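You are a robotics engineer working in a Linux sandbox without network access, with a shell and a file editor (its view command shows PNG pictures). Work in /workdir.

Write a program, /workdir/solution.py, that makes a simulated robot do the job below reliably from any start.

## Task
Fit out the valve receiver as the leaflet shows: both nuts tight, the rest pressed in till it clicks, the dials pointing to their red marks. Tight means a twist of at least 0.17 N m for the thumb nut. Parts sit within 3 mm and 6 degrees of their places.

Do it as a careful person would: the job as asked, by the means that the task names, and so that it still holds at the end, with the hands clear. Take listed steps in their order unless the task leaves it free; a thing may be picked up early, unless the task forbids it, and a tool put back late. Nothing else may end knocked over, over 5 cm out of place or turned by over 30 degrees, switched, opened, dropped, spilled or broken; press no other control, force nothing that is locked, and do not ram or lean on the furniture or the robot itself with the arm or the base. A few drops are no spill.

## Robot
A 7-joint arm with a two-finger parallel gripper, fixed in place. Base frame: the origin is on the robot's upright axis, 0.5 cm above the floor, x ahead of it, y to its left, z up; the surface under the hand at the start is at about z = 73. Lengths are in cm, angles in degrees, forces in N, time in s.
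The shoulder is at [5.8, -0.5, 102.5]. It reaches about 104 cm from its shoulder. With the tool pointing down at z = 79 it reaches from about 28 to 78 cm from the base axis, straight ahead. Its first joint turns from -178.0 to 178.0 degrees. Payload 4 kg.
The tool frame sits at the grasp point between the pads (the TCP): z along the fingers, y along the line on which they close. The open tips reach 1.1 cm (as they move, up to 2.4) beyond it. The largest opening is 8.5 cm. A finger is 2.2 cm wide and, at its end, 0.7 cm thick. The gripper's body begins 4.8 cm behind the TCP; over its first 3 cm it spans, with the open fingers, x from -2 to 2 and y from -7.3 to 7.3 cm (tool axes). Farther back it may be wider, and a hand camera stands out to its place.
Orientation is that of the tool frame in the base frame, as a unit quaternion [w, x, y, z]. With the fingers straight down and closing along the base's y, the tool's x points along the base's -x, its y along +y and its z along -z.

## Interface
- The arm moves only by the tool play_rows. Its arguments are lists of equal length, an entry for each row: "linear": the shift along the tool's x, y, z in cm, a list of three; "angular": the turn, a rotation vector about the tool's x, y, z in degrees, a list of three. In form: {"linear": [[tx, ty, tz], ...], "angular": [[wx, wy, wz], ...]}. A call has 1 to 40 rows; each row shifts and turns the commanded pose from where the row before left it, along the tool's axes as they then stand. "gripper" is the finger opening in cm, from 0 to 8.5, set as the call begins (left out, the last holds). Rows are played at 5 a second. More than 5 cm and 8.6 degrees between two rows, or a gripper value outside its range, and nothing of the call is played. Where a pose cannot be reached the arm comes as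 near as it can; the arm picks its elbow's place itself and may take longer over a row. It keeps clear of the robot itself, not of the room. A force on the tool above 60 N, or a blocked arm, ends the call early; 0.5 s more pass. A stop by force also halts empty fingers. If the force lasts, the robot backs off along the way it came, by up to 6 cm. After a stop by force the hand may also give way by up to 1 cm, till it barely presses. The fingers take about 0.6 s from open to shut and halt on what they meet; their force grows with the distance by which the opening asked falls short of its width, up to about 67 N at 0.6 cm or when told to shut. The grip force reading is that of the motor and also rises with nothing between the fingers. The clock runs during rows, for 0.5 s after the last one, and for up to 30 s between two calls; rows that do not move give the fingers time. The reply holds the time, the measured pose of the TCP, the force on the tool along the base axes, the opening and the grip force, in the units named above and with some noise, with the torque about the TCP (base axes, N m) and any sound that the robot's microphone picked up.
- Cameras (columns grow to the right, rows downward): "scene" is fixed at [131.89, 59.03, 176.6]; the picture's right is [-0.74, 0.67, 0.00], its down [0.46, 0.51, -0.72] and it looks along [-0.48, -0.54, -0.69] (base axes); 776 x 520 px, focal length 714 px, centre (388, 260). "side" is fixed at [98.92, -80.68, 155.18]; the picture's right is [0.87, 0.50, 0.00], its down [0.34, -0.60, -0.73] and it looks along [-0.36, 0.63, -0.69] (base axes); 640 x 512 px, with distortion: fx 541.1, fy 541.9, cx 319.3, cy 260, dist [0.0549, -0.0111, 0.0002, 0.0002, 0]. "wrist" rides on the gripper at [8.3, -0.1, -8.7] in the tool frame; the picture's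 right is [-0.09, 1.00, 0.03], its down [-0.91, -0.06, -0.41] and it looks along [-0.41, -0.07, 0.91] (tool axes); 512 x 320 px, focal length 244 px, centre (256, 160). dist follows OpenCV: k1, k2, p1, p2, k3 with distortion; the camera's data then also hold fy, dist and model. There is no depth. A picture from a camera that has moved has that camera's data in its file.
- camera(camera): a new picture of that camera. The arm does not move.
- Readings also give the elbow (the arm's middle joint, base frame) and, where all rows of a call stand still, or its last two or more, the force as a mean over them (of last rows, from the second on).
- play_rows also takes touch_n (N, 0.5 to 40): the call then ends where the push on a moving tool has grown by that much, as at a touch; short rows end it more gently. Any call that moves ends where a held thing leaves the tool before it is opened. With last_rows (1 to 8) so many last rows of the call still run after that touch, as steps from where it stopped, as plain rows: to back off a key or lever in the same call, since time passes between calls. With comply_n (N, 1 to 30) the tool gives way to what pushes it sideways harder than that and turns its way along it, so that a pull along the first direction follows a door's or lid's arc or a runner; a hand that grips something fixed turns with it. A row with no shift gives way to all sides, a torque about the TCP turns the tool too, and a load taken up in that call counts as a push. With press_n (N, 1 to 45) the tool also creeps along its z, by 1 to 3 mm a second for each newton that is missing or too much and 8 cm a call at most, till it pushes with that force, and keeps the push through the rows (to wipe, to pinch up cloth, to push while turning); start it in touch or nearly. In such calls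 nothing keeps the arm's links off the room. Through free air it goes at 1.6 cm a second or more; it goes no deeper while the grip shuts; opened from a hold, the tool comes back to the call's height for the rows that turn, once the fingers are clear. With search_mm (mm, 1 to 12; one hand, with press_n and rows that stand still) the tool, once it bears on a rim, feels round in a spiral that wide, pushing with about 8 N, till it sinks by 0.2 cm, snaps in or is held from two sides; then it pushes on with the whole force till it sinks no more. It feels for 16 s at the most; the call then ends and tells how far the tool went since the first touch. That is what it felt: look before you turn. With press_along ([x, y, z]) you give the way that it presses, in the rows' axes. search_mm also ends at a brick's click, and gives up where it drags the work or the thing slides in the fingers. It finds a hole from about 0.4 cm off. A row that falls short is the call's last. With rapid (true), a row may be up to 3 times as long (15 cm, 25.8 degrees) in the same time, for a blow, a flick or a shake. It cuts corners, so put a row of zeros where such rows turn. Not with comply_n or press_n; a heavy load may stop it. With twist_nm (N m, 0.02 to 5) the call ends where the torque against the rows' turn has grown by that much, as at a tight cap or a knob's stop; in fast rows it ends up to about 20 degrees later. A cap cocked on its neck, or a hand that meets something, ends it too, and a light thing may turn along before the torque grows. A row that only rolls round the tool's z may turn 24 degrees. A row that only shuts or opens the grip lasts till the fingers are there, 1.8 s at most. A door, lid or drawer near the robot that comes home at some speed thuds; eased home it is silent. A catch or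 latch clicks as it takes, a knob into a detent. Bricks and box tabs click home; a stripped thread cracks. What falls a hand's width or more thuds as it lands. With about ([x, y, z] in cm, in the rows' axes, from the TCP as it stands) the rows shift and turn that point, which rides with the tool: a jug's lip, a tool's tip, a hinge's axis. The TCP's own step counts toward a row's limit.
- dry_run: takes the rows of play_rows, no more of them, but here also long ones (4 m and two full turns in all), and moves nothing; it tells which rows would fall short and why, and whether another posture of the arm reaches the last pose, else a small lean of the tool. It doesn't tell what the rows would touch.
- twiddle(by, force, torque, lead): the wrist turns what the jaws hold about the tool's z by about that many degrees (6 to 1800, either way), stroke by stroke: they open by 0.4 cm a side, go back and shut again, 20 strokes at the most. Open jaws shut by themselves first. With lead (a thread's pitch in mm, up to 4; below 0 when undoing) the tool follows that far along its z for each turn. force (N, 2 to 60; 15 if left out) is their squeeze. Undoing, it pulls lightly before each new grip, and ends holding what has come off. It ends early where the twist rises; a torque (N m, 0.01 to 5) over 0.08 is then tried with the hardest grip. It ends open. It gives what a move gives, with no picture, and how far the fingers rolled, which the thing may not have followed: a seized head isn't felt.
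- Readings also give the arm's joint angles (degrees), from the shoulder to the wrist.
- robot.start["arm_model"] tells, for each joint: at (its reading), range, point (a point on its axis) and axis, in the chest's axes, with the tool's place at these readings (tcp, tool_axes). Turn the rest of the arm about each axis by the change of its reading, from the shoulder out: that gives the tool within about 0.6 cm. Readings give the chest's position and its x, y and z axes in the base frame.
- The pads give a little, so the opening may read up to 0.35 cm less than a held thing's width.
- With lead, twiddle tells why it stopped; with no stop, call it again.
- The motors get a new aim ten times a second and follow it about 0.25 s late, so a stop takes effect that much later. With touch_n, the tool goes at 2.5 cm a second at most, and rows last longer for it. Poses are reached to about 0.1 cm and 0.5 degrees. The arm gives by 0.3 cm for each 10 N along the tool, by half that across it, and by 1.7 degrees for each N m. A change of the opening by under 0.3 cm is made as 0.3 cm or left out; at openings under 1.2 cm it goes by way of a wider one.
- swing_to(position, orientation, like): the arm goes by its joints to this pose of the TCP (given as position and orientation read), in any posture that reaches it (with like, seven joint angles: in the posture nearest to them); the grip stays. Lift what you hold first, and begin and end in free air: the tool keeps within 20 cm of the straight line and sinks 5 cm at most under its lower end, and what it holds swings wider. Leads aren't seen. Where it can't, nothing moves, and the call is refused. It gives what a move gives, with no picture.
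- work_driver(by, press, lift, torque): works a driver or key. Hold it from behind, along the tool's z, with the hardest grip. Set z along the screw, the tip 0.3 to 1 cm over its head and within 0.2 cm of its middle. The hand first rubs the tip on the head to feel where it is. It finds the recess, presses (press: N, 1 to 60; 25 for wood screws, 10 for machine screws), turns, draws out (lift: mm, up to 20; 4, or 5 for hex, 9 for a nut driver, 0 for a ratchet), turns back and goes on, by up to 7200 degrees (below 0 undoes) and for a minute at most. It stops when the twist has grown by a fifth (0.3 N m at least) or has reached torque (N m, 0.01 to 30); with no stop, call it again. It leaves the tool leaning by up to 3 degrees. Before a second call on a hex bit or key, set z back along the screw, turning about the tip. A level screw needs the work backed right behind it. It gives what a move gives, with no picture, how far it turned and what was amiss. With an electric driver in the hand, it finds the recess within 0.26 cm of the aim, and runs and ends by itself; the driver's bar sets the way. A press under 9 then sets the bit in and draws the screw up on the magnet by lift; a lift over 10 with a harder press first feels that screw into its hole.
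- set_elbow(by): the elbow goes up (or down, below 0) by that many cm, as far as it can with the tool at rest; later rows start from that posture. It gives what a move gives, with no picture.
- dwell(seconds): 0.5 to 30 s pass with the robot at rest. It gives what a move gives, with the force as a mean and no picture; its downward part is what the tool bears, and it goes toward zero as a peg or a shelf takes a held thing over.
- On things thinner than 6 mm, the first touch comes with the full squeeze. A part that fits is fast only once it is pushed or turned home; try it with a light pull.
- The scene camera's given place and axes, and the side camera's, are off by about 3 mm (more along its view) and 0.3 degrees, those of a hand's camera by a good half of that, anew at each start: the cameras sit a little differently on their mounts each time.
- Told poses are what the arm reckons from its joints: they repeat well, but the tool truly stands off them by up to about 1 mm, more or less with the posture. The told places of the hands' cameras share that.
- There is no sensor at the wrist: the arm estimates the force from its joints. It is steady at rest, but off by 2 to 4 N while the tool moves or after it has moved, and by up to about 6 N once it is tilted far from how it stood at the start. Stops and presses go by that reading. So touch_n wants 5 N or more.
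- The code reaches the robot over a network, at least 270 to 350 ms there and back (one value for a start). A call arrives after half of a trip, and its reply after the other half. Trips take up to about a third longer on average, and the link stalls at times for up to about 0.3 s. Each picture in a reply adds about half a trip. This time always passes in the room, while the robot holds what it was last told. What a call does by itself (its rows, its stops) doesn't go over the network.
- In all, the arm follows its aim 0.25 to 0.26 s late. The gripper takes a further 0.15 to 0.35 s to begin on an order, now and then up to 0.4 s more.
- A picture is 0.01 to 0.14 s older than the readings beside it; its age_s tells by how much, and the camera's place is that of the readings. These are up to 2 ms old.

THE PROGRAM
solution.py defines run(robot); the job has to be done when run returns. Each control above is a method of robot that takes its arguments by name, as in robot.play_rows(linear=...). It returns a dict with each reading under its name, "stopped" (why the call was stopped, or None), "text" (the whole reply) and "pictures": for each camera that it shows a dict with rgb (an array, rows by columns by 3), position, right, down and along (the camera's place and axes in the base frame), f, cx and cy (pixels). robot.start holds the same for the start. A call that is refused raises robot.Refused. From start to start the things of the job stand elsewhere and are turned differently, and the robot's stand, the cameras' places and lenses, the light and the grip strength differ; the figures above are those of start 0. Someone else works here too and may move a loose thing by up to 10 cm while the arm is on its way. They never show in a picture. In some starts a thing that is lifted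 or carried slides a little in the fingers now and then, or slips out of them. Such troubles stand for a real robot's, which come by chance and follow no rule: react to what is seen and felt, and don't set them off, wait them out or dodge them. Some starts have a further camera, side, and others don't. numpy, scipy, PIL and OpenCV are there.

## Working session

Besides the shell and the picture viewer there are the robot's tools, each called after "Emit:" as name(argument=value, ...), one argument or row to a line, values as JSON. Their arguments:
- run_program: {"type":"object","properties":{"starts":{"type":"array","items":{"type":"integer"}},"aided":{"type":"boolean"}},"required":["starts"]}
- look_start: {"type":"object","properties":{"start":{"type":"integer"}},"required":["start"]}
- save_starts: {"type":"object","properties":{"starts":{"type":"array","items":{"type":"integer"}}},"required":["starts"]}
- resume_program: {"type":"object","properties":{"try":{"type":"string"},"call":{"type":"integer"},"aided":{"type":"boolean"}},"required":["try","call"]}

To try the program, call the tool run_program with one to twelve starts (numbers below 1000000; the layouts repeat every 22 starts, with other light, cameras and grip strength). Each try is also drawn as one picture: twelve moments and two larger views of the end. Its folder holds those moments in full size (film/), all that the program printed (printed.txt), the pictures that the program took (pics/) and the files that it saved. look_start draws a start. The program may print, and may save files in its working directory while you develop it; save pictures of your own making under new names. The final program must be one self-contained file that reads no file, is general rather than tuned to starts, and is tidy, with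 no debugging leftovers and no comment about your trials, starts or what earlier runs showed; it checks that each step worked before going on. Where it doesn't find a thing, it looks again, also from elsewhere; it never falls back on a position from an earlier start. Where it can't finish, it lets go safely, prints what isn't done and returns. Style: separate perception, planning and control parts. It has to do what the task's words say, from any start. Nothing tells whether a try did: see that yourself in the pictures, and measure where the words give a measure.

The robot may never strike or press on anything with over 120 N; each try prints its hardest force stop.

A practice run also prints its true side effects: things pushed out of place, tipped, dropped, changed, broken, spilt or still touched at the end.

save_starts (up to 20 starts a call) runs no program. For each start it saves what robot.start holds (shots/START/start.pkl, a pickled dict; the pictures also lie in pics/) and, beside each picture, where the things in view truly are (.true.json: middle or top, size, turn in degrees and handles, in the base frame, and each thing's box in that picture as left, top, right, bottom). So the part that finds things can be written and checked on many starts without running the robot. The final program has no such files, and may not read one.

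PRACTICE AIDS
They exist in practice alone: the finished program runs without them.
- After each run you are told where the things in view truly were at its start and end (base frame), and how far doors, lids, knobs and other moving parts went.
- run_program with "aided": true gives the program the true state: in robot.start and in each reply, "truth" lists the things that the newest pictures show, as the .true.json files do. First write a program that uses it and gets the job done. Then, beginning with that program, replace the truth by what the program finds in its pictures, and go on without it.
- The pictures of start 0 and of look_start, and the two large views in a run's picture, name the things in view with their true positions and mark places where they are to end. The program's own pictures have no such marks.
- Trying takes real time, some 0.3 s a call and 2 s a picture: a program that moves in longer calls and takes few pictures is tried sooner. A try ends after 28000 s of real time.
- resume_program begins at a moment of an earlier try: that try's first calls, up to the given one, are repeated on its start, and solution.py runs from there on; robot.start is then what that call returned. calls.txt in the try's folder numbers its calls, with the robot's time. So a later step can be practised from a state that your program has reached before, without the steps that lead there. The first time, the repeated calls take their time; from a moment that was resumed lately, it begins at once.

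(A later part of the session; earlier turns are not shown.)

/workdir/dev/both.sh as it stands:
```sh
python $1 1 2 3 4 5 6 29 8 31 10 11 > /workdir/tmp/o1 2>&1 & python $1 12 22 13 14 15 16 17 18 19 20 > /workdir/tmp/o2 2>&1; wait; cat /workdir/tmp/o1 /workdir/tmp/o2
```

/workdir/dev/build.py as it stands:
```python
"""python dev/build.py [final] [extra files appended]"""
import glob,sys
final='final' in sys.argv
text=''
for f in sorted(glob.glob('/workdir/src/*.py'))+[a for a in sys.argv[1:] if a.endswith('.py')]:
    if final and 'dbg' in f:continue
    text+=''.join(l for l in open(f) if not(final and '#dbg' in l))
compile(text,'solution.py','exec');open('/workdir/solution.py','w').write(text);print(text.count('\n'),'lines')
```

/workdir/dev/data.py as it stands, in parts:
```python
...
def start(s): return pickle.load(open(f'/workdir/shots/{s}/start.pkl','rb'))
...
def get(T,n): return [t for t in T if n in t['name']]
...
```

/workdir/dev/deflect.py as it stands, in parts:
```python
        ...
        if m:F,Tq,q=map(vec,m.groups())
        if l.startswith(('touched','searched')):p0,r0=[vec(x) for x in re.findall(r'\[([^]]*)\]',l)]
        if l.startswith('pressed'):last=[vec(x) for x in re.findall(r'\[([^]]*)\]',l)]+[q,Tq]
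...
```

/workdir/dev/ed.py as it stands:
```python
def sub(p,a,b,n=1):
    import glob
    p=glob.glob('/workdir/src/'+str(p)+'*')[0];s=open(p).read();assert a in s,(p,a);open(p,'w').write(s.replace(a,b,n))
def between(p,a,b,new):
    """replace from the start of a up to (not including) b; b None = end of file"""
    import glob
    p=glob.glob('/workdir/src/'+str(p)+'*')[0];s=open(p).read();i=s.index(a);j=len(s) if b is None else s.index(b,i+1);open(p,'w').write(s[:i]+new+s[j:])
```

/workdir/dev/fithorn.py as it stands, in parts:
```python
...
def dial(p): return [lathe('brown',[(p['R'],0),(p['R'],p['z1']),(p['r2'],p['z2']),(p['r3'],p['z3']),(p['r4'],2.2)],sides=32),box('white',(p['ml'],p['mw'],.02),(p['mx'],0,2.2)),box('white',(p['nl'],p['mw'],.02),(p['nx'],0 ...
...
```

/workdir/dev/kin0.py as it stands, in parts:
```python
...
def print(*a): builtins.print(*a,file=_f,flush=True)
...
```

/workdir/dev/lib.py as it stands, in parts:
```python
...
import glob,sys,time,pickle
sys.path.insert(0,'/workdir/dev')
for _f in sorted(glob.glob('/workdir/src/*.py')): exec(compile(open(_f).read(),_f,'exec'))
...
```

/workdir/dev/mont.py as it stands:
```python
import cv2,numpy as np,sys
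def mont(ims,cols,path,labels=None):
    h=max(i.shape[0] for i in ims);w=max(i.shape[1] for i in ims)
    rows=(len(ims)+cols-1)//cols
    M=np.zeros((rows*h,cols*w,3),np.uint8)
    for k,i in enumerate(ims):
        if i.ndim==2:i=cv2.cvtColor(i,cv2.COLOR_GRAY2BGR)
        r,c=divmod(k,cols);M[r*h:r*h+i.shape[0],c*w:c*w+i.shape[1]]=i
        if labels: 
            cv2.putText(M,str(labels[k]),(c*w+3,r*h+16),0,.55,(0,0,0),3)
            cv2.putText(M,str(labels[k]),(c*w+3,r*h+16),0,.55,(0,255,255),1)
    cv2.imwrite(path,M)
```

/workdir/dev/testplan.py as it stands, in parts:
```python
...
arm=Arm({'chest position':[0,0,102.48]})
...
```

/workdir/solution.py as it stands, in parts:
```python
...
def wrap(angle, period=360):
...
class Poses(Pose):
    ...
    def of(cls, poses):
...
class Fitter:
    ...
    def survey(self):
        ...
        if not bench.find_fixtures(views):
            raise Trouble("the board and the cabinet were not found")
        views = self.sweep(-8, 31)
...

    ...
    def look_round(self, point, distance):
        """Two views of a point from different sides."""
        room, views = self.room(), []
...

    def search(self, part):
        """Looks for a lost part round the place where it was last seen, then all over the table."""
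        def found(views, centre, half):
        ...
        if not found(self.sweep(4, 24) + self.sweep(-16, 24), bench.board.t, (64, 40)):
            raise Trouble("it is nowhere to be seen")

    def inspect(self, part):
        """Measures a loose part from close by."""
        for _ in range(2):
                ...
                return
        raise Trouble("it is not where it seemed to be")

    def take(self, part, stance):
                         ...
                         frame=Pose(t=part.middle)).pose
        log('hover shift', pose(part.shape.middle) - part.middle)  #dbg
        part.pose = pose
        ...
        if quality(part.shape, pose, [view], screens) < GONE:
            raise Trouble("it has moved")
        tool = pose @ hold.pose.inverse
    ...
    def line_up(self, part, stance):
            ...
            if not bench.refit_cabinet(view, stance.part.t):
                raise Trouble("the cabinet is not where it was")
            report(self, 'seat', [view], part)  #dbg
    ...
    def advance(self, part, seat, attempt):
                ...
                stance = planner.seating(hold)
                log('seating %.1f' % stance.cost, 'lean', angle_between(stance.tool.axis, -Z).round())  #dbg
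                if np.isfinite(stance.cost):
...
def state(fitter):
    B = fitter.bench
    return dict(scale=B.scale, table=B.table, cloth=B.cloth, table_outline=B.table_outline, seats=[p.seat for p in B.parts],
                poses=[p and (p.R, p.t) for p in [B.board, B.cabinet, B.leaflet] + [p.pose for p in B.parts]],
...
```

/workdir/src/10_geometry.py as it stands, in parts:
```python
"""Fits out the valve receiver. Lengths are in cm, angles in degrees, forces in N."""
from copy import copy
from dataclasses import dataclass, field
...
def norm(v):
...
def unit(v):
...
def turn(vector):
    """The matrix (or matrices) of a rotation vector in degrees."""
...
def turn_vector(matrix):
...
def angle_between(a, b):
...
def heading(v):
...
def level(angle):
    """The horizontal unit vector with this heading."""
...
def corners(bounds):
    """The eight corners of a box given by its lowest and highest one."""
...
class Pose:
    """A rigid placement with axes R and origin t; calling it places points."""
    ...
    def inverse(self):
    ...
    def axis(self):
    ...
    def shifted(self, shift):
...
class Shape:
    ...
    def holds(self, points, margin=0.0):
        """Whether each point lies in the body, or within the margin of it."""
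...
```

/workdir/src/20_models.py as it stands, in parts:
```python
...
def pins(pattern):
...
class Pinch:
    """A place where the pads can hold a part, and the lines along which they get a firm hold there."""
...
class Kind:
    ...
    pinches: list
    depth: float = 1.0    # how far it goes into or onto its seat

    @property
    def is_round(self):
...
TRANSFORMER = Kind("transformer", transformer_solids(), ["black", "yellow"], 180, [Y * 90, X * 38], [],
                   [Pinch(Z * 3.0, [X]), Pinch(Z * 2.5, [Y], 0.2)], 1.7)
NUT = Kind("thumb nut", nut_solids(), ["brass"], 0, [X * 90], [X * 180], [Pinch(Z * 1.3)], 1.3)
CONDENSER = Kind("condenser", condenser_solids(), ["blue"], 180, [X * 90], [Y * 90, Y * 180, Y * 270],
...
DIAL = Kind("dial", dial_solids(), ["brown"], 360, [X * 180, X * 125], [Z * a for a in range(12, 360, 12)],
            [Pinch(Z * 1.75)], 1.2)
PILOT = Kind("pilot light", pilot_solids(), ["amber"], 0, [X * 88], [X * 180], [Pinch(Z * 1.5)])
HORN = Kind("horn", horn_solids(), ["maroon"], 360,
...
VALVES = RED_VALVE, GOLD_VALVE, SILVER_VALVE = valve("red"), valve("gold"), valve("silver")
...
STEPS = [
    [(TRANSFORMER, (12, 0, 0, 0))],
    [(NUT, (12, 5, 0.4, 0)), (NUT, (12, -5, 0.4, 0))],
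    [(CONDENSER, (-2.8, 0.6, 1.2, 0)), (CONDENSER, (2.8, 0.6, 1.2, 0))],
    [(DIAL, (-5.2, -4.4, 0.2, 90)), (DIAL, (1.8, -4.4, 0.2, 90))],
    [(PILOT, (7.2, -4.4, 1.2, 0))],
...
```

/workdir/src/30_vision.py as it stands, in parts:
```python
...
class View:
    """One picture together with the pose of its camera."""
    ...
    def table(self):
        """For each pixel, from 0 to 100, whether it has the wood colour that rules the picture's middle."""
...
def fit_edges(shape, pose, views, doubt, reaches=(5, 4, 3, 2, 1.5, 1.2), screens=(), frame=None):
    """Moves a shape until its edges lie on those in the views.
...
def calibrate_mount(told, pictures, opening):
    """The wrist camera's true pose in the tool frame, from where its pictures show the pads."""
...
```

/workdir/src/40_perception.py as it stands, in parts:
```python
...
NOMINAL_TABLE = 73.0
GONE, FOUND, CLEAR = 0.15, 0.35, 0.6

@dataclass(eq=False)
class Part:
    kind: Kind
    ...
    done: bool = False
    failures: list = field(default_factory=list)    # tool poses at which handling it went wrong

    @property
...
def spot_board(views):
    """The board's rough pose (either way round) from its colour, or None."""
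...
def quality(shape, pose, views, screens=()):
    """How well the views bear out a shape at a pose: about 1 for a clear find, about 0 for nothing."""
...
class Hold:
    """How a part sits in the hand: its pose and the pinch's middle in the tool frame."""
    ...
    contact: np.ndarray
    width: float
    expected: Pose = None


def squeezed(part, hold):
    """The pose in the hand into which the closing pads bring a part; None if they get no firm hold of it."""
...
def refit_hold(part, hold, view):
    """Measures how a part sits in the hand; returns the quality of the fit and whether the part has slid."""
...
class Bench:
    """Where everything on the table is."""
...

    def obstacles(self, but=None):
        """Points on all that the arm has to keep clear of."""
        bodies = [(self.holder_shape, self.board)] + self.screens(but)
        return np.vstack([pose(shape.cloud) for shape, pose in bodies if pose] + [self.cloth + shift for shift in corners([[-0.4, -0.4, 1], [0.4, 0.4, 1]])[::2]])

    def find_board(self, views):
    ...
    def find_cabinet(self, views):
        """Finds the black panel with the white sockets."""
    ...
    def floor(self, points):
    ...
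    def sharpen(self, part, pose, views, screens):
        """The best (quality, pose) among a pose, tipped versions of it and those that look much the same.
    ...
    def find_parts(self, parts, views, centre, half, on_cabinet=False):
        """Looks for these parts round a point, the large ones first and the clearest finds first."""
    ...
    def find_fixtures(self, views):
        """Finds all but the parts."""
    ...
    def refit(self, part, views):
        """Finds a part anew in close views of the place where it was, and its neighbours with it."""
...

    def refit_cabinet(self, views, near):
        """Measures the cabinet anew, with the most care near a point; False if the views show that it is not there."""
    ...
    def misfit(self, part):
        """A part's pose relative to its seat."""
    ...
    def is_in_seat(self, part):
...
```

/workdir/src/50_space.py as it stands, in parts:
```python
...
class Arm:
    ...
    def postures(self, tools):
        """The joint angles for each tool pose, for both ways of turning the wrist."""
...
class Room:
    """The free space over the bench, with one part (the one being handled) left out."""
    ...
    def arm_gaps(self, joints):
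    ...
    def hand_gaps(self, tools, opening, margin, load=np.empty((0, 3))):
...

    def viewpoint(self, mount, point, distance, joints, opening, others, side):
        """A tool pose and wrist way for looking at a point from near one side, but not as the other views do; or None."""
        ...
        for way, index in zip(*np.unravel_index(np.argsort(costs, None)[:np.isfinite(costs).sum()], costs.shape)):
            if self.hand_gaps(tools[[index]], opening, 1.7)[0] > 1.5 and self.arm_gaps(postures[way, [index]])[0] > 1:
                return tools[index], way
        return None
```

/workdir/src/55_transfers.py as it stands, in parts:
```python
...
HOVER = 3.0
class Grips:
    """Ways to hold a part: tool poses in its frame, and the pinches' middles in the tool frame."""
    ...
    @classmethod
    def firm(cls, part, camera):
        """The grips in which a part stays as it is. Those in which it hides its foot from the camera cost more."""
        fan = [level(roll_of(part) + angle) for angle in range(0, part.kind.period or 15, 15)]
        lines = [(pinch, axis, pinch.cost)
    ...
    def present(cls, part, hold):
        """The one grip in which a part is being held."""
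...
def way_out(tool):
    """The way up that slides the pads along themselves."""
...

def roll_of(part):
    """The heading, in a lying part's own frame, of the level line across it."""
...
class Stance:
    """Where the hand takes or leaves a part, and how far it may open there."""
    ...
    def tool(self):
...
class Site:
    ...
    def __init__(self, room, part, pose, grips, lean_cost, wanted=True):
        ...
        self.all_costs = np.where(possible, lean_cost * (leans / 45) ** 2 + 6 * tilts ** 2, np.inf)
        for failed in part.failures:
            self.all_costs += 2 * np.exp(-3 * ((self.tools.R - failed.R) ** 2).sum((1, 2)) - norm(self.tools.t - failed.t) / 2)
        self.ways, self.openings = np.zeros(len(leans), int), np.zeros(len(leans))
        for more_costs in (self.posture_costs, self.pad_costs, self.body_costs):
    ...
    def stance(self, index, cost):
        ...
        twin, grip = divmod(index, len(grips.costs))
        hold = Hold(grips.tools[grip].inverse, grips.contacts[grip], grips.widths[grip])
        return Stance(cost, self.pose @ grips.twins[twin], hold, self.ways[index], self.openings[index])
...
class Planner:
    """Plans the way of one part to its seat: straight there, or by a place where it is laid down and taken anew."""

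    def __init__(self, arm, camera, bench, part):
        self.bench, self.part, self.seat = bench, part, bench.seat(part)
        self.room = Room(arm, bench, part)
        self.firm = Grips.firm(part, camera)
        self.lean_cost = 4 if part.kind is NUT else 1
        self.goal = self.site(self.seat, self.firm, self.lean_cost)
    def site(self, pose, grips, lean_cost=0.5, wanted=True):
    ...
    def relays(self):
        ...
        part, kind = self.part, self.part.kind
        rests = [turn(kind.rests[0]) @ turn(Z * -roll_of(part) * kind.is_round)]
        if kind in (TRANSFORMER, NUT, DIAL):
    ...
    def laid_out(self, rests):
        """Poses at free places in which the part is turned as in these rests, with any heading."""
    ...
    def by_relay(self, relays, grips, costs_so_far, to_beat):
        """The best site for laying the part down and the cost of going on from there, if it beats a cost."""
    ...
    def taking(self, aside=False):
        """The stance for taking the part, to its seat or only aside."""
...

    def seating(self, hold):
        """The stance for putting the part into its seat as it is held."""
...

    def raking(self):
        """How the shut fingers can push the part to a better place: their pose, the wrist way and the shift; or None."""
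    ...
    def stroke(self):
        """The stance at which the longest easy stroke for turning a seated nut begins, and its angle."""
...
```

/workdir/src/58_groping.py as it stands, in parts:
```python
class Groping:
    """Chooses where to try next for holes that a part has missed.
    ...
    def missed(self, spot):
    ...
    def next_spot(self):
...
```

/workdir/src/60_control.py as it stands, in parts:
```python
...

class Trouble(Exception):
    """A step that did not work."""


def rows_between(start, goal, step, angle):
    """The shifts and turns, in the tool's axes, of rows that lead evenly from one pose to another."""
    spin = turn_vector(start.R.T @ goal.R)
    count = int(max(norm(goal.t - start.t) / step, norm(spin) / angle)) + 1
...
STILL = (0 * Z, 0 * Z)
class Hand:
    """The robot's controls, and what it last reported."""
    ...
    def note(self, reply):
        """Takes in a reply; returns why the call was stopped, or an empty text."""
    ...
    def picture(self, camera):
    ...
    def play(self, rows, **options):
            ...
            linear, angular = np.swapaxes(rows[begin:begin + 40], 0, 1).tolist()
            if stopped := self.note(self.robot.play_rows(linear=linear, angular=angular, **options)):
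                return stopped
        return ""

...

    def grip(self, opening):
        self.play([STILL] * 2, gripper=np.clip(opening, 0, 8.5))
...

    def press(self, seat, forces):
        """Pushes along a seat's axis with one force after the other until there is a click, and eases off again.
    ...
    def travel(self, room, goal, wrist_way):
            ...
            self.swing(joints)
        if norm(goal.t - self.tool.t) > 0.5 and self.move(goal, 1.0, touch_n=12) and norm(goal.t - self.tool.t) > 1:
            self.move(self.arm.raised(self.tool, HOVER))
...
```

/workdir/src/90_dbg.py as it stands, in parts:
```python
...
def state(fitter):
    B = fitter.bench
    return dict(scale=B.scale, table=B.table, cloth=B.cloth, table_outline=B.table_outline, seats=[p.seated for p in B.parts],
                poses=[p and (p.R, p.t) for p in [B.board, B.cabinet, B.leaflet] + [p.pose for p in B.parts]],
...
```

```bash
cd /workdir && rm src/91_dbg_exp.py && cat > tmp/e.py <<'E'
import sys; sys.path.insert(0,'/workdir/dev')
from ed import *
sub(10,"from copy import copy","from contextlib import suppress\nfrom copy import copy")
# models
sub(20,"""    depth: float = 1.0    # how far it goes into or onto its seat
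""","""    depth: float = 1.0    # how far it goes into or onto its seat
    lever: float = 0.8    # how far its pins or holes stand from its axis
""")
sub(20,"Pinch(Z * 2.5, [Y], 0.2)], 1.7)","Pinch(Z * 2.5, [Y], 0.2)], 1.7, 5)")
sub(20,"[Pinch(Z * 1.3)], 1.3)","[Pinch(Z * 1.3)], 1.3, 0)")
sub(20,"[Pinch(Z * 1.75)], 1.2)","[Pinch(Z * 1.75)], 1.2, 0)")
sub(20,"[X * 180], [Pinch(Z * 1.5)])","[X * 180], [Pinch(Z * 1.5)], 1.0, 0)")
# perception
sub(40,"""    failures: list = field(default_factory=list)    # tool poses at which handling it went wrong
""","""    effort: int = 0
    tried: list = field(default_factory=list)    # tool poses at which it has been handled without getting it seated
""")
sub(40,"""    width: float
    expected: Pose = None
""","""    width: float
    cost: float
    expected: Pose = None
""")
sub(40,"""    def obstacles(self, but=None):
        \"\"\"Points on all that the arm has to keep clear of.\"\"\"
        bodies = [(self.holder_shape, self.board)] + self.screens(but)
        return np.vstack([pose(shape.cloud) for shape, pose in bodies if pose] + [self.cloth + shift for shift in corners([[-0.4, -0.4, 1], [0.4, 0.4, 1]])[::2]])
""","""    def without(self, parts):
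        bench = copy(self)
        bench.parts = [part for part in self.parts if part not in parts]
        return bench

    def obstacles(self, but=None):
        \"\"\"Points on all that the arm has to keep clear of.\"\"\"
        bodies = [(self.holder_shape, self.board)] + self.screens(but)
        cloth = [self.cloth + shift for shift in product((-0.4, 0.4), (-0.4, 0.4), [1])]
        return np.vstack([pose(shape.cloud) for shape, pose in bodies if pose] + cloth)
""")
sub(40,"""    def refit_cabinet(self, views, near):""","""    def confirm(self, part, view):
        \"\"\"Corrects a part's pose by a last view from the hand over it; False if it is no longer there.\"\"\"
        screens = self.screens(part, part.middle)
        part.pose = fit_edges(part.shape, part.pose, [view], [0.1, 0.1, 0.02, 0.3, 0.3, 0.5, 0.015],
                              screens=screens, frame=Pose(t=part.middle)).pose
        return quality(part.shape, part.pose, [view], screens) > GONE

    def refit_cabinet(self, views, near):""")
# space
sub(50,"def viewpoint(self, mount, point, distance, joints, opening, others, side):","def viewpoint(self, mount, point, distance, joints, others, side):")
sub(50,"""            if self.hand_gaps(tools[[index]], opening, 1.7)[0] > 1.5 and self.arm_gaps(postures[way, [index]])[0] > 1:
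""","""            if (all(self.hand_gaps(tools[[index]], opening, 1.7)[0] > 1.5 for opening in (8.5, 1.5))
                    and self.arm_gaps(postures[way, [index]])[0] > 1):
""")
# transfers
sub(55,"def firm(cls, part, camera):","def firm(cls, part, roll, camera):")
sub(55,"level(roll_of(part) + angle)","level(roll + angle)")
between(55,"def roll_of(part):","@dataclass\nclass Stance",'''def roll_of(part, hold):
    """The heading, in a part's own frame, of the line across it that is to be level while it lies."""
    if hold:
        return heading(hold.pose.R[1])
    return heading(np.cross(part.pose.R[2], Z)) if abs(part.pose.axis[2]) < 0.9 else 0


''')
sub(55,"""        for failed in part.failures:
            self.all_costs += 2 * np.exp(-3 * ((self.tools.R - failed.R) ** 2).sum((1, 2)) - norm(self.tools.t - failed.t) / 2)
""","""        for tool in part.tried:
            self.all_costs += 2 * np.exp(-3 * ((self.tools.R - tool.R) ** 2).sum((1, 2)) - norm(self.tools.t - tool.t) / 2)
""")
sub(55,"grips.contacts[grip], grips.widths[grip])","grips.contacts[grip], grips.widths[grip], grips.costs[grip])")
sub(55,"def __init__(self, arm, camera, bench, part):","def __init__(self, arm, camera, bench, part, hold=None):")
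sub(55,"        self.firm = Grips.firm(part, camera)\n","        self.hold, self.roll = hold, roll_of(part, hold)\n        self.firm = Grips.firm(part, self.roll, camera)\n")
sub(55,"turn(Z * -roll_of(part) * kind.is_round)","turn(Z * -self.roll * kind.is_round)")
between(55,"    def seating(self, hold):","    def raking(self):",'''    def seating(self, taken):
        """The stance for putting the part into its seat as it is held, unless it had better be taken anew."""
        def best(hold):
            return self.site(self.seat, Grips.present(self.part, hold), self.lean_cost).best(self.hold.cost)

        stance, change = best(self.hold), self.hold.pose @ taken.hold.pose.inverse
        if not taken.direct:
            return stance if stance.cost < 4 else Stance(np.inf)
        as_planned = norm(change(self.hold.contact) - self.hold.contact) < 0.4 and norm(turn_vector(change.R)) < 6
        return best(taken.hold) if as_planned and not stance else stance

    def laying_down(self, anyhow):
        """The stance for laying the held part down: well for taking it again, or just as it hangs."""
        relays = [(0, pose) for pose in self.laid_out([self.part.pose.R])] if anyhow else self.relays
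        for drop in (0, 0.3, 0.8, 2) if anyhow else (0, 0.3):
            raised = [(cost, pose.shifted(Z * drop)) for cost, pose in relays]
            if site := self.by_relay(raised, Grips.present(self.part, self.hold), np.zeros(1), np.inf)[0]:
                return site.best()
        return Stance(np.inf)

''')
# control
sub(60,'''class Trouble(Exception):
    """A step that did not work."""
''','''class Trouble(Exception):
    """A step that did not work."""


class Impasse(Trouble):
    """A step that is unlikely to work when it is simply tried again."""
''')
sub(60,'''            if stopped := self.note(self.robot.play_rows(linear=linear, angular=angular, **options)):
                return stopped
''','''            try:
                reply = self.robot.play_rows(linear=linear, angular=angular, **options)
            except self.robot.Refused as refusal:
                raise Trouble(f"a move was refused: {refusal}") from None
            if stopped := self.note(reply):
                return stopped
''')
sub(60,'''    def grip(self, opening):''','''    def feel_to(self, goal, step, force):
        """Moves to a pose unless something is in the way; returns whether it got there."""
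        return not self.move(goal, step, touch_n=force) or norm(goal.t - self.tool.t) < step

    def grip(self, opening):''')
sub(60,"and self.move(goal, 1.0, touch_n=12) and norm(goal.t - self.tool.t) > 1:","and not self.feel_to(goal, 1.0, 12):")
sub(90,"seats=[p.seat for p in B.parts]","seats=[p.seated for p in B.parts]")
E
python tmp/e.py && cat > src/65_scout.py <<'E'


# ======================================================================================
# Control: looking round
# ======================================================================================

SLANT = 0.7


class Scout:
    """Takes the wrist camera to where it has to look, and keeps the bench up to date."""

    def __init__(self, hand, bench):
        self.hand, self.bench = hand, bench

    def room(self):
        return Room(self.hand.arm, self.bench, self.hand.part)

    def aim(self, room, point, distance, others=(), side=Z):
        """Points the camera at a place, as far as the arm gets."""
        hand = self.hand
        if viewpoint := room.viewpoint(hand.mount.true, point, distance, hand.joints, others, side):
            with suppress(Trouble):
                hand.travel(room, *viewpoint)
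                if not hand.hold and hand.opening < 1.5:
                    hand.grip(8.5)
                return  #dbg
        log('!aim failed')  #dbg

    def look_at(self, room, point, distance, others=(), side=Z):
        self.aim(room, point, distance, others, side)
        return self.hand.look()

    def look_round(self, point, distance):
        """Two views of a point from different sides."""
        room = self.room()
        view = self.look_at(room, point, distance)
        return [view, self.look_at(room, point, distance, [view])]

    def sweep(self, slant):
        """Views all over the table: from straight above, or slanting in toward the cabinet."""
        bench, room, views = self.bench, self.room(), []
        spread = 15 + 5 * slant
        points = [bench.board(spread * np.array([column - 2.5, row * (-1) ** column, 0]))
                  for column in range(6) for row in (-1, 0, 1) if slant or abs(column - 2.5) > 1 or row * (-1) ** column < 1]
        for point in min(points, points[::-1], key=lambda order: norm(order[0] - self.hand.tool.t)):
            outward = unit((point - bench.cabinet.t) * [1, 1, 0])
            views.append(self.look_at(room, point, 27, side=unit(Z + slant * outward)))
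        return views

    def survey(self):
        """Finds the board, the leaflet, the cabinet and as many of the parts as it can."""
        hand, bench, room = self.hand, self.bench, self.room()
        rough = spot_board([View(hand.picture("scene"))]) or spot_board(
            [self.look_at(room, level(angle) * 55 + Z * NOMINAL_TABLE, 48) for angle in range(-75, 76, 30)])
        for across in (0, -10, 10) if rough else ():
            pictures = []
            for along in range(-40, 41, 16):
                self.aim(room, rough(X * along + Y * across), 40)
                pictures.append(hand.picture("wrist"))
            hand.mount = calibrate_mount(hand.mount.told, pictures, hand.opening)
            if bench.find_fixtures([View(picture, hand.mount, hand.opening) for picture in pictures]):
                break
        else:
            raise Impasse("the board and the cabinet were not found")
        for slant in (0, SLANT):
            if bench.lost:
                views = self.sweep(slant)
                bench.find_parts(bench.lost, views, bench.board.t, (58, 34))
                report(self, 'survey', views)  #dbg
        bench.headroom = 0

    def follow_cabinet(self, views, near):
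        """Measures the cabinet in these views; False if it was not there and had to be looked for."""
        bench = self.bench
        if bench.refit_cabinet(views, near):
            return True
        log('!cabinet lost')  #dbg
        report(self, 'lost', views)  #dbg
        if not any(bench.find_cabinet(self.look_round(bench.cabinet.t, distance)) for distance in (34, 45)):
            raise Trouble("the cabinet is not where it was")
        return False

    def search(self, part):
        """Looks for a lost part round the place where it was last seen, then all over the table."""
        def found(views, centre, half):
            for on_cabinet in (False, True):
                bench.find_parts(bench.lost, views, centre, half, on_cabinet)
            report(self, 'search', views, part)  #dbg
            return part.pose

        bench = self.bench
        if part.last_seen is not None:
            below = np.append(part.last_seen[:2], bench.floor(part.last_seen))
            if found(self.look_round(below, 28), below, 28):
                return
        if not any(found(self.sweep(slant), bench.board.t, (64, 40)) for slant in (0, SLANT)):
            raise Impasse("it is nowhere to be seen")

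    def close_views(self, part):
        """Views of a part from close by; of a lying valve also one of its pins."""
        pose, middle = part.pose, part.middle
        views = self.look_round(middle, 13 + part.shape.radius)
        if part.kind in VALVES and abs(pose.axis[2]) < 0.7:
            views.append(self.look_at(self.room(), pose.t, 16, side=unit(Z - pose.axis)))
        self.follow_cabinet(views, middle)
        return views

    def inspect(self, part):
        """Measures a loose part from close by."""
        for _ in range(3):
            if not part.pose:
                self.search(part)
            views = self.close_views(part)
            self.bench.refit(part, views)
            report(self, 'inspect', views, part)  #dbg
            if part.pose and norm(part.middle - part.last_seen) < 3:
                return
        raise Trouble("it is not where it seemed to be")
E
cat > src/70_job.py <<'E'


# ======================================================================================
# Control: the job
# ======================================================================================

SNAP_FORCES = (12, 20, 30, 40, 45, 45, 55)
TIGHT = 0.27         # N m; what is asked for, and a margin for the reading
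MOST_EFFORT = 15     # attempts at one part; an impasse counts as three


class Fitter:
    """Fits the parts in the leaflet's order."""

    def __init__(self, robot):
        self.hand, self.bench = Hand(robot), Bench()
        self.scout = Scout(self.hand, self.bench)

    def planner(self, part, without=()):
        return Planner(self.hand.arm, self.hand.mount.true.t, self.bench.without(without), part, self.hand.hold)

    def hover(self, stance):
        """Brings the hand, opened if it is empty, over a stance."""
        hand = self.hand
        if not hand.hold:
            hand.grip(stance.opening)
        up = Z if hand.hold else way_out(stance.tool)
        hand.travel(self.scout.room(), stance.tool.shifted(up * HOVER), stance.wrist_way)

    def grasp(self, part, stance):
        """Shuts the fingers on a part."""
        hand, planned = self.hand, stance.hold
        part.tried.append(stance.tool)
        self.hover(stance)
        part.pose, view = stance.part, hand.look()
        there = self.bench.confirm(part, view)
        log('hover shift', part.pose.t - stance.part.t)  #dbg
        report(self, 'hover', [view], part)  #dbg
        if not there:
            raise Trouble("it has moved")
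        arrived = hand.feel_to(part.pose @ planned.pose.inverse, 0.4, 7)
        in_hand = hand.tool.inverse @ part.pose
        if arrived:
            hand.grip(0)
        log('width', hand.opening, 'for', planned.width, 'arrived', arrived)  #dbg
        if not (arrived and 0.5 < hand.opening < planned.width + 0.6):
            hand.release(stance.opening)
            raise Trouble("the fingers did not get hold of it")
        hold = Hold(in_hand, planned.contact, hand.opening + 0.1, np.inf, in_hand)
        if (firm := squeezed(part, hold)) and abs(hold.width - planned.width) < 0.5:
            hold.cost, hold.expected = planned.cost, firm
        hand.part, hand.hold = part, hold

    def take(self, part, stance):
        hand = self.hand
        log('plan', getattr(stance, 'note', 'direct'), '%.1f' % stance.cost, 'lean', angle_between(stance.tool.axis, -Z).round(), stance.hold.contact, stance.opening, part.kind.name)  #dbg
        self.grasp(part, stance)
        if not hand.feel_to(hand.tool.shifted(Z * HOVER), 0.5, 25):
            hand.release(stance.opening)
            raise Trouble("it does not come away")
        view = hand.look()
        refit_hold(part, hand.hold, view)
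        report(self, 'lifted', [view], part)  #dbg

    def put_away(self, taken):
        """Empties the hand: at a place that suits the next grip, else at any free one, else where the part came from."""
        hand, part = self.hand, self.hand.part
        for anyhow in (False, True, True):
            if hand.hold and (stance := self.planner(part).laying_down(anyhow) or anyhow and taken):
                log('laying %.1f' % stance.cost, 'anyhow' * anyhow, 'back' * (stance is taken), stance.part.t)  #dbg
                with suppress(Trouble):
                    self.hover(stance)
                    hand.feel_to(stance.tool.shifted(Z * 0.05), 0.4, 7)
                    hand.release(stance.opening)
                if hand.hold:
                    part.tried.append(stance.tool)
        if hand.hold:
            hand.feel_to(hand.tool.shifted(Z * (self.bench.table - hand.tool.t[2])), 0.4, 7)
            hand.release(hand.opening + 1)

    def line_up(self, part, stance):
        """Brings the held part just over its seat; returns the seat's pose, or None if the plan no longer holds."""
        hand, bench, hold = self.hand, self.bench, self.hand.hold
        on_cabinet = bench.cabinet.inverse @ stance.part
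        self.hover(stance)
        for height in (0.8, 0.25):
            view = hand.look()
            _, slid = refit_hold(part, hold, view)
            report(self, 'seat', [view], part)  #dbg
            if not self.scout.follow_cabinet([view], stance.part.t) or slid:
                return None
            seat = bench.cabinet @ on_cabinet
            hand.move(seat.shifted(seat.axis * (part.depth + height)) @ hold.pose.inverse, 0.5, 4)
        return seat

    def insert(self, part, seat):
        """Lowers the held part into its seat, trying spot after spot if it lands beside the holes."""
        def tool_at(spot, height):
            spin = turn(Z * np.degrees(spot[2] / part.kind.lever if part.kind.lever else 0))
            return seat @ Pose(spin, along * spot[0] + np.cross(Z, along) * spot[1] + Z * height) @ hand.hold.pose.inverse

        def height():
            return seat.inverse(part.pose.t)[2]

        hand, entered = self.hand, part.depth - 0.3
        sight = (seat.t - hand.tool(hand.mount.true.t)) @ seat.R
        along, spot, groping = unit(sight * [1, 1, 0]), np.zeros(3), None
        for _ in range(25):
            hand.play(rows_between(hand.tool, tool_at(spot, entered), 0.07, 1)
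                      + rows_between(tool_at(spot, entered), tool_at(spot, -0.3), 0.12, 1), touch_n=6)
            log('poke', spot, 'h %.2f' % (height() - part.depth), (seat.inverse @ part.pose).t, 'elev %.0f' % (angle_between(sight, Z) - 90))  #dbg
            if height() < entered or hand.clicked:
                return True
            if not groping:
                report(self, 'stuck', [hand.look()], part)  #dbg
                nearer = 0.5 * (height() - part.depth) * norm(sight[:2]) / max(-sight[2], 1)
                groping = Groping(X * np.clip(-nearer, -0.15, 0.15), (0.1, 0.04, 0.035 if part.kind.lever else 0.001))
            groping.missed(spot)
            lifted, spot, clear = tool_at(spot, height() + 0.3), groping.next_spot(), height() + 0.3
            hand.play(rows_between(hand.tool, lifted, 0.3, 2) + [STILL] + rows_between(lifted, tool_at(spot, clear), 0.3, 4))
        hand.move(tool_at(np.zeros(3), height()))
        hand.play([STILL] * 10, press_n=10, search_mm=4, press_along=-seat.axis @ hand.tool.R)
        log('searched', (seat.inverse @ part.pose).t)  #dbg
        return height() < entered or hand.clicked

    def press_home(self, part, opening):
        """Presses the held part into its seat and lets go of it; False, and still held, if it is not in the seat."""
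        hand, bench = self.hand, self.bench
        hand.press(Pose(bench.cabinet.R, part.pose.t), {NUT: (), TRANSFORMER: (10,)}.get(part.kind, SNAP_FORCES))
        part.clicked = hand.clicked
        log('eased', bench.misfit(part).t, turn_vector(bench.misfit(part).R))  #dbg
        if not part.clicked:
            view = hand.look()
            refit_hold(part, hand.hold, view)
            bench.refit_cabinet([view], part.pose.t)
            log('noclick misfit', bench.misfit(part).t, turn_vector(bench.misfit(part).R))  #dbg
            report(self, 'noclick', [view], part)  #dbg
            if not bench.is_in_seat(part):
                return False
        hand.release(opening)
        part.seated = part.clicked
        part.done = part.clicked and part.kind not in (NUT, DIAL)
        part.tried.clear()
        view = hand.look()
        bench.refit_cabinet([view], part.pose.t)
        report(self, 'done', [view], part)  #dbg
        return True

    def seat(self, part, stance):
        """One try at getting the held part into its seat."""
        hand = self.hand
        if seat := self.line_up(part, stance):
            part.tried.append(stance.tool)
            hand.clicked = False
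            if not (self.insert(part, seat) and self.press_home(part, stance.opening)):
                hand.move(hand.tool.shifted(seat.axis * HOVER), 0.5)

    def fetch(self, part):
        """Takes a loose part and seats it or, if it cannot be held well for that, lays it down elsewhere."""
        taken = self.planner(part).taking()
        if not taken:
            if part.effort > 2:
                self.make_room(part)
            raise Impasse("there is no way to take it")
        try:
            self.take(part, taken)
            for _ in range(4):
                if not (stance := self.hand.hold and self.planner(part).seating(taken)):
                    break
                log('seating %.1f' % stance.cost, 'lean', angle_between(stance.tool.axis, -Z).round())  #dbg
                self.seat(part, stance)
        finally:
            self.put_away(taken)

    def make_room(self, part):
        """Frees a part that cannot be taken: lays aside a neighbour that is in the way, or pushes the part along."""
        neighbours = self.bench.neighbours(part, 5)
        for other in neighbours if self.planner(part, neighbours).taking() else ():
            self.scout.inspect(other)
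            if taken := self.planner(other).taking(aside=True):
                try:
                    return self.take(other, taken)
                finally:
                    self.put_away(taken)
        if raking := part.pose and self.planner(part).raking():
            self.rake(*raking)
            part.pose = part.pose.shifted(raking[2])

    def rake(self, tool, wrist_way, shift):
        hand = self.hand
        log('!rake', shift)  #dbg
        hand.grip(0)
        hand.travel(self.scout.room(), tool.shifted(Z * HOVER), wrist_way)
        if hand.feel_to(tool, 0.4, 7):
            hand.feel_to(tool.shifted(shift), 0.3, 10)
        hand.move(hand.arm.raised(hand.tool, HOVER), 1.0)

    def tighten(self, nut):
        """Runs a nut down its stud, stroke by stroke, until it is tight."""
        hand, bench = self.hand, self.bench
        stance, span = self.planner(nut).stroke()
        log('stroke %.1f' % stance.cost, span, 'lean', angle_between(stance.tool.axis, -Z).round(), stance.hold.contact)  #dbg
        if not stance:
            raise Impasse("there is no way to turn it")
        stance.opening = min(stance.opening, stance.hold.width + 0.9)
        on_cabinet = (bench.cabinet.inverse @ stance.tool).shifted(Z * 0.25)
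        nut.tried.append(stance.tool)
        self.hover(stance)
        if not self.scout.follow_cabinet([hand.look()], stance.part.t):
            raise Trouble("the cabinet has moved")
        try:
            if not hand.feel_to(bench.cabinet @ on_cabinet, 0.4, 7):
                raise Trouble("the fingers did not get round it")
            nut.done = any(hand.wind(bench.cabinet @ on_cabinet, stance, span) > TIGHT for _ in range(2800 // span + 6))
        finally:
            hand.release(stance.opening)
        views = self.scout.look_round(bench.cabinet.t, 28)
        self.scout.follow_cabinet(views, stance.part.t)
        report(self, 'done', views, nut)  #dbg

    def set_dial(self, dial):
        """Checks that a dial points to its mark, and turns it there if it does not."""
        hand, bench = self.hand, self.bench
        dial.pose = bench.seat(dial)
        views = self.scout.close_views(dial)
        _, dial.pose = bench.sharpen(dial, dial.pose, views, bench.screens(dial, dial.middle))
        error = heading(bench.misfit(dial).R[:, 0])
        log('!dial error %.1f' % error)  #dbg
        report(self, 'dial', views, dial)  #dbg
        dial.done = abs(error) < 3
        if dial.effort <= 2 and dial is bench.parts[5]: dial.done, error = False, error + 10  #dbg
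        if not dial.done and (stance := self.planner(dial).goal.best()):
            self.grasp(dial, stance)
            hand.orbit(hand.tool.inverse @ bench.seat(dial), -error, 2, twist_nm=0.2)
            hand.release(stance.opening)

    def press_again(self, part):
        """Takes a fresh grip on a part that is in its seat but not home, and presses it."""
        if not (stance := self.planner(part).goal.best()):
            raise Impasse("there is no way to press it")
        stance.part = stance.part.shifted(Z * max(self.bench.misfit(part).t[2], 0))
        self.grasp(part, stance)
        self.hand.clicked = False
        if not self.press_home(part, stance.opening):
            self.hand.release(stance.opening)

    def advance(self, part):
        """Looks how a part stands, and does the next thing that it needs."""
        if part.kind is DIAL and part.clicked:
            return self.set_dial(part)
        self.scout.inspect(part)
        part.seated = self.bench.is_in_seat(part)
        if not part.seated:
            return self.fetch(part)
        log('!in seat', self.bench.misfit(part).t)  #dbg
        if part.kind is NUT:
            return self.tighten(part)
        if part.kind is TRANSFORMER and self.bench.misfit(part).t[2] < 0.25:
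            part.done = True
        else:
            self.press_again(part)

    def attempt(self, part):
        part.effort += 1
        mark(self, part, part.effort)  #dbg
        try:
            self.advance(part)
        except Trouble as trouble:
            log('TROUBLE', trouble)  #dbg
            part.trouble = str(trouble)
            part.effort += 2 * isinstance(trouble, Impasse)
        except Exception:  #dbg
            import traceback; log('!CRASH', traceback.format_exc()); part.effort += 4  #dbg

    def work(self):
        """Does the steps in order. Within a step, a part that gives trouble waits for the others."""
        self.scout.survey()
        parts = iter(self.bench.parts)
        for step in [[next(parts) for _ in step] for step in STEPS]:
            while pending := [part for part in step if not part.done and part.effort < MOST_EFFORT]:
                self.attempt(min(pending, key=lambda part: part.effort // 3))

    def withdraw(self):
        """Leaves the hand empty and well above the bench."""
        hand = self.hand
        with suppress(Trouble):
            if hand.hold:
                hand.release(hand.opening + 1)
            hand.move(hand.arm.raised(hand.tool, max(self.bench.table + 32 - hand.tool.t[2], 0)))


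def run(robot):
    robot = Spy(robot)  #dbg
    fitter = Fitter(robot)
    try:
        fitter.work()
    except Trouble as trouble:
        print(f"Nothing is fitted: {trouble}.")
    fitter.withdraw()
    for part in fitter.bench.parts:
        if not part.done:
            print(f"The {part.kind.name} is not done: {part.trouble}.")
E
cat > tmp/e.py <<'E'
import sys; sys.path.insert(0,'/workdir/dev')
from ed import *
sub(40,"    effort: int = 0\n","    effort: int = 0\n    trouble: str = \"it is not fast in its place\"\n")
E
python tmp/e.py; grep -n "seat" dev/lib.py; python dev/build.py; cd dev && sh both.sh testplan.py
```

```text
79:    for p,q,s in zip(B.parts,P[3:],d['seats']):p.pose=q;p.seated=bool(s)
2436 lines
1 9s orang r6.2/0.0
2 6s 
3 8s 
4 10s orang a1.3/0.2 horn r8.3/4.1
5 8s 
6 6s 
29 19s CONDE X[goal 0.1 relay 2.6] rake [2. 0. 0.] lean 50 -> inf (3.1s) rake [-2.  0.  0.] lean 35 -> inf (2.1s) rake [2. 0. 0.] lean 50 -> inf (3.0s) rake [-2.  0.  0.] lean 35 -> inf (2.0s)
8 6s orang r6.1/0.0
31 7s orang m6.3/0.0
10 8s conde m6.1/0.1
11 6s 
12 7s 
22 6s conde m6.9/0.0
13 6s 
14 8s 
15 6s ORANG X[goal 0.0 relay 2.9] NO RAKE
16 8s horn r7.3/3.4
17 9s horn r7.2/2.8
18 10s 
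19 7s 
20 6s Traceback (most recent call last):
  File "/workdir/tmp/e.py", line 119, in <module>
    sub(90,"seats=[p.seat for p in B.parts]","seats=[p.seated for p in B.parts]")
    ~~~^^^^^^^^^^^^^^^^^^^^^^^^^^^^^^^^^^^^^^^^^^^^^^^^^^^^^^^^^^^^^^^^^^^^^^^^^^
  File "/workdir/dev/ed.py", line 3, in sub
    p=glob.glob('/workdir/src/'+str(p)+'*')[0];s=open(p).read();assert a in s,(p,a);open(p,'w').write(s.replace(a,b,n))
                                                                       ^^^^^^
AssertionError: ('/workdir/src/90_dbg.py', 'seats=[p.seat for p in B.parts]')
```

```bash
cd /workdir && ls src && grep -n "seats=" src/90_dbg.py; cat > src/65_scout.py <<'E'


# ======================================================================================
# Control: looking round
# ======================================================================================

SLANT = 0.7


class Scout:
    """Takes the wrist camera to where it has to look, and keeps the bench up to date."""

    def __init__(self, hand, bench):
        self.hand, self.bench = hand, bench

    def room(self):
        return Room(self.hand.arm, self.bench, self.hand.part)

    def aim(self, room, point, distance, others=(), side=Z):
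        """Points the camera at a place, as far as the arm gets."""
        hand = self.hand
        if viewpoint := room.viewpoint(hand.mount.true, point, distance, hand.joints, others, side):
            with suppress(Trouble):
                hand.travel(room, *viewpoint)
                if not hand.hold and hand.opening < 1.5:
                    hand.grip(8.5)
                return  #dbg
        log('!aim failed', bool(viewpoint))  #dbg

    def look_at(self, room, point, distance, others=(), side=Z):
        self.aim(room, point, distance, others, side)
        return self.hand.look()

    def look_round(self, point, distance):
        """Two views of a point from different sides."""
        room = self.room()
        view = self.look_at(room, point, distance)
        return [view, self.look_at(room, point, distance, [view])]

    def sweep(self, slant):
        """Views all over the table: from straight above, or slanting in toward the cabinet."""
        bench, room, views = self.bench, self.room(), []
        cells = [(column - 2.5, row * (-1) ** column) for column in range(6) for row in (-1, 0, 1)]
        points = [bench.board((15 + 5 * slant) * (X * x + Y * y)) for x, y in cells if slant or abs(x) > 1 or y < 1]
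        for point in min(points, points[::-1], key=lambda order: norm(order[0] - self.hand.tool.t)):
            outward = unit((point - bench.cabinet.t) * [1, 1, 0])
            views.append(self.look_at(room, point, 27, side=unit(Z + slant * outward)))
        return views

    def survey(self):
        """Finds the board, the leaflet, the cabinet and as many of the parts as it can."""
        hand, bench, room = self.hand, self.bench, self.room()
        rough = spot_board([View(hand.picture("scene"))]) or spot_board(
            [self.look_at(room, level(angle) * 55 + Z * NOMINAL_TABLE, 48) for angle in range(-75, 76, 30)])
        for across in (0, -10, 10) if rough else ():
            pictures = []
            for along in range(-40, 41, 16):
                self.aim(room, rough(X * along + Y * across), 40)
                pictures.append(hand.picture("wrist"))
            hand.mount = calibrate_mount(hand.mount.told, pictures, hand.opening)
            if bench.find_fixtures([View(picture, hand.mount, hand.opening) for picture in pictures]):
                break
        else:
            raise Impasse("the board and the cabinet were not found")
        for slant in (0, SLANT):
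            if bench.lost:
                views = self.sweep(slant)
                bench.find_parts(bench.lost, views, bench.board.t, (58, 34))
                report(self, 'survey', views)  #dbg
        bench.headroom = 0

    def follow_cabinet(self, views, near):
        """Measures the cabinet in these views; False if it was not there and had to be looked for."""
        bench = self.bench
        if bench.refit_cabinet(views, near):
            return True
        log('!cabinet lost')  #dbg
        report(self, 'lost', views)  #dbg
        if not any(bench.find_cabinet(self.look_round(bench.cabinet.t, distance)) for distance in (34, 45)):
            raise Trouble("the cabinet is not where it was")
        return False

    def search(self, part):
        """Looks for a lost part round the place where it was last seen, then all over the table."""
        def found(views, centre, half):
            for on_cabinet in (False, True):
                bench.find_parts(bench.lost, views, centre, half, on_cabinet)
            report(self, 'search', views, part)  #dbg
            return part.pose

        bench = self.bench
        if part.last_seen is not None:
            below = np.append(part.last_seen[:2], bench.floor(part.last_seen))
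            if found(self.look_round(below, 28), below, 28):
                return
        if not any(found(self.sweep(slant), bench.board.t, (64, 40)) for slant in (0, SLANT)):
            raise Impasse("it is nowhere to be seen")

    def close_views(self, part):
        """Views of a part from close by; of a lying valve also one of its pins."""
        pose, middle = part.pose, part.middle
        views = self.look_round(middle, 13 + part.shape.radius)
        if part.kind in VALVES and abs(pose.axis[2]) < 0.7:
            views.append(self.look_at(self.room(), pose.t, 16, side=unit(Z - pose.axis)))
        self.follow_cabinet(views, middle)
        return views

    def inspect(self, part):
        """Measures a loose part from close by."""
        for _ in range(3):
            if not part.pose:
                self.search(part)
            views = self.close_views(part)
            self.bench.refit(part, views)
            report(self, 'inspect', views, part)  #dbg
            if part.pose and norm(part.middle - part.last_seen) < 3:
                return
        raise Trouble("it is not where it seemed to be")
E
cat > tmp/e.py <<'E'
import sys; sys.path.insert(0,'/workdir/dev')
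from ed import *
sub(60,'''    def press(self, seat, forces):''','''    def wind(self, start, stance, span):
        """Gives a nut one clockwise stroke and goes back to the start; returns the twist that the nut bore."""
        centre = stance.hold.pose
        self.grip(0)
        if abs(self.opening - stance.hold.width) > 0.5:
            raise Trouble("it is not between the fingers")
        if self.orbit(centre, -span, 4, twist_nm=0.25):
            self.orbit(centre, -4, 2)
        self.play([STILL] * 2)
        loaded = self.twist(centre)
        self.grip(stance.opening)
        borne = loaded - self.twist(centre)
        turned = wrap(heading(((self.tool @ centre).inverse @ start @ centre).R[:, 0]) - 90) + 90
        log('NUT turned %.0f borne %.2f' % (turned, borne), (start @ centre).inverse((self.tool @ centre).t))  #dbg
        self.orbit(centre, turned, 20, rapid=True)
        if norm(self.tool.t - start.t) > 0.04:
            self.move(start)
        return borne

    def press(self, seat, forces):''')
E
python tmp/e.py; python dev/build.py; python -m pyflakes solution.py 2>&1 | head; sed -n 1,30p src/90_dbg.py; sed -n 60,85p dev/lib.py
```

```text
10_geometry.py
20_models.py
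30_vision.py
40_perception.py
50_space.py
55_transfers.py
58_groping.py
60_control.py
70_job.py
90_dbg.py
77:    return dict(scale=B.scale, table=B.table, cloth=B.cloth, table_outline=B.table_outline, seats=[p.seated for p in B.parts],
2573 lines
python3.13: No module named pyflakes


import os, time, pickle, builtins
np.set_printoptions(precision=2, suppress=True, linewidth=220, legacy='1.25')
_DBG = dict(file=None, truth=None, calls=0, time=0.0, n=0)


def log(*a):
    if _DBG['file']:
        builtins.print(*a, file=_DBG['file'], flush=True)


class Spy:
    KNOWN = ('text', 'time', 'position', 'orientation', 'contact_force', 'torque', 'grip_width', 'grasp_force', 'joint angles', 'elbow',
             'chest position', 'chest axes', 'truth', 'pictures', "joints allow a turn about the tool's z of", 'mean force')

    def __init__(self, robot):
        self._r, self.start, self.Refused = robot, robot.start, robot.Refused
        _DBG['file'] = open('log.txt', 'w')
        _DBG['t0'] = time.time()

    def __getattr__(self, name):
        def call(**k):
            short = {a: (np.round(b, 2).tolist() if not isinstance(b, (str, bool)) else b) for a, b in k.items() if a not in ('linear', 'angular', 'position', 'orientation', 'like', 'press_along', 'about')}
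            if 'linear' in k:
                short = dict(n=len(k['linear']), d=np.sum(k['linear'], 0).round(2).tolist(), **short)
            try:
                r = getattr(self._r, name)(**k)
            except self.Refused as e:
                log('   .', name, 'REFUSED', e)
            H+=A[7:,7:]-A[7:,:7]@Ai@A[:7,7:];g+=b[7:]-A[7:,:7]@Ai@b[:7];back.append((I,Ai,A[:7,7:],b[:7]))
        d=np.linalg.solve(H,g)
        for k,x in zip(free,d):par[k]+=x
        for I,Ai,B,b in back:
            x=Ai@(b-B@d);I[0]=Pose(turn(x[3:6])@I[0].R,I[0].t+x[:3]);I[2]*=1+x[6]
    print({k:round(float(par[k]),3) for k in par},'support',np.round(np.mean(sup),3))
def bench(s):
    d=pickle.load(open(f'/workdir/tmp/bench{s}.pkl','rb'));B=Bench();P=[p and Pose(*p) for p in d['poses']]
    B.board,B.cabinet,B.leaflet=P[:3];B.set_scale(d['scale']);B.cloth=d['cloth'];B.table_outline=d['table_outline']
    for p,q in zip(B.parts,P[3:]):p.pose=q
    B.headroom=0
    return B
def unplain(d):
    v=View.__new__(View);v.rgb=cv2.imdecode(d['rgb'],1);v.focal=d['f'];v.centre=d['centre'];v.camera=Pose(*d['camera']);v.opening=d['opening'];v.size=np.array(v.rgb.shape[1::-1]);v.votes={}
    if d['tool']:v.tool=Pose(*d['tool'])
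    return v
def bench_of(d):
    B=Bench();P=[p and Pose(*p) for p in d['poses']]
    B.board,B.cabinet,B.leaflet=P[:3];B.set_scale(d['scale']);B.cloth=d['cloth'];B.table_outline=d['table_outline'];B.headroom=0
    for p,q,s in zip(B.parts,P[3:],d['seats']):p.pose=q;p.seated=bool(s)
    return B
def records(run,s,name='views'):
    out=[]
    with open(f'/workdir/runs/{run:03d}_start{s}/{name}.pkl','rb') as f:
        while True:
            try:out.append(pickle.load(f))
```

```bash
cd /workdir && cat > dev/lint.py <<'E'
import ast,builtins,symtable,re,collections
src=open('/workdir/solution.py').read()
top=symtable.symtable(src,'s','exec');defined={s.get_name() for s in top.get_symbols() if s.is_assigned() or s.is_imported()}|set(dir(builtins))
def walk(t):
    for s in t.get_symbols():
        if s.is_global() and s.is_referenced() and s.get_name() not in defined:print('undefined',s.get_name(),'in',t.get_name())
        if t.get_type()=='function' and s.is_local() and not s.is_referenced() and s.get_name() not in('_','self','cls') and not any(s.get_name() in [x.get_name() for x in c.get_symbols()] for c in t.get_children()):print('unused local',s.get_name(),'in',t.get_name())
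    for c in t.get_children():walk(c)
walk(top)
T=ast.parse(src);words=collections.Counter(re.findall(r'\w+',src))
known=set()
for n in ast.walk(T):
    if isinstance(n,(ast.FunctionDef,ast.ClassDef)):
        known.add(n.name)
        if words[n.name]<2 and not n.name.startswith('__'):print('unused def',n.name)
    if isinstance(n,ast.Attribute) and isinstance(n.ctx,ast.Store):known.add(n.attr)
    if isinstance(n,ast.Name) and isinstance(n.ctx,ast.Store):
        known.add(n.id)
        if words[n.id]<2:print('unused name',n.id)
    if isinstance(n,ast.alias) and words[(n.asname or n.name)]<2:print('unused import',n.name)
import numpy as np,cv2
from scipy.spatial.transform import Rotation
for o in(np,np.ndarray,np.linalg,np.random,cv2,Rotation,list,dict,str,np.maximum,np.random.Generator):known|=set(dir(o))
print('odd attrs',{n.attr for n in ast.walk(T) if isinstance(n,ast.Attribute) and n.attr not in known})
print('long lines',[i+1 for i,l in enumerate(src.split('\n')) if len(l)>130 and '#dbg' not in l][:20])
E
python dev/lint.py
```

```text
unused local .0 in genexpr
unused local .0 in genexpr
unused local .0 in genexpr
unused local .0 in genexpr
unused local .0 in genexpr
unused local .0 in genexpr
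unused local outline in pad_solids
unused local rings in pad_solids
unused local bore in socket
unused local .0 in genexpr
unused local .0 in genexpr
unused local .0 in genexpr
unused local .0 in genexpr
unused local .0 in genexpr
unused local .0 in genexpr
unused local .0 in genexpr
unused local .0 in genexpr
unused local .0 in genexpr
unused local .0 in genexpr
unused local .0 in genexpr
unused local prongs in pin_marks
unused local .0 in genexpr
unused local .0 in genexpr
unused local .0 in genexpr
unused local pads in calibrate_mount
unused local step in level_grid
unused local .0 in genexpr
unused local shape in spun
unused local middle in spun
unused local rest in spun
unused local sag in refit_hold
unused local .0 in genexpr
unused local .0 in genexpr
unused local turns in holders
unused local but in screens
unused local near in screens
unused local part in neighbours
unused local .0 in genexpr
unused local parts in without
unused local shapes in set_scale
unused local .0 in genexpr
unused local .0 in genexpr
unused local screens in views_of
unused local around in views_of
unused local .0 in genexpr
unused local .0 in genexpr
unused local .0 in genexpr
unused local .0 in genexpr
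unused local .0 in genexpr
unused local middle in tumbled
unused local .0 in genexpr
unused local .0 in genexpr
unused local rest in candidates
unused local .0 in genexpr
unused local key in places
unused local size in find_parts
unused local .0 in genexpr
unused local .0 in genexpr
unused local .0 in genexpr
unused local .0 in genexpr
unused local .0 in genexpr
unused local .0 in genexpr
unused local .0 in genexpr
unused local roll in firm
unused local fan in firm
unused local .0 in genexpr
unused local .0 in genexpr
unused local .0 in genexpr
unused local rests in laid_out
unused local shape in laid_out
unused local drop in laying_down
unused local .0 in genexpr
unused local .0 in genexpr
unused local .0 in genexpr
unused local .0 in genexpr
unused local .0 in genexpr
unused local .0 in genexpr
unused local parts in work
unused local key in truth_of
unused def on_plane
unused import os
odd attrs {'format_exc', 'print', 'time', 'query', 'equations', 'process_time', 'swing_to', 'play_rows'}
long lines [2478, 2488, 2502, 2505, 2512, 2517, 2522, 2525, 2530, 2543, 2563, 2567, 2571]
```

```bash
cd /workdir && sed -i '/unused local/d' dev/lint.py
```

```text
(no output)
```

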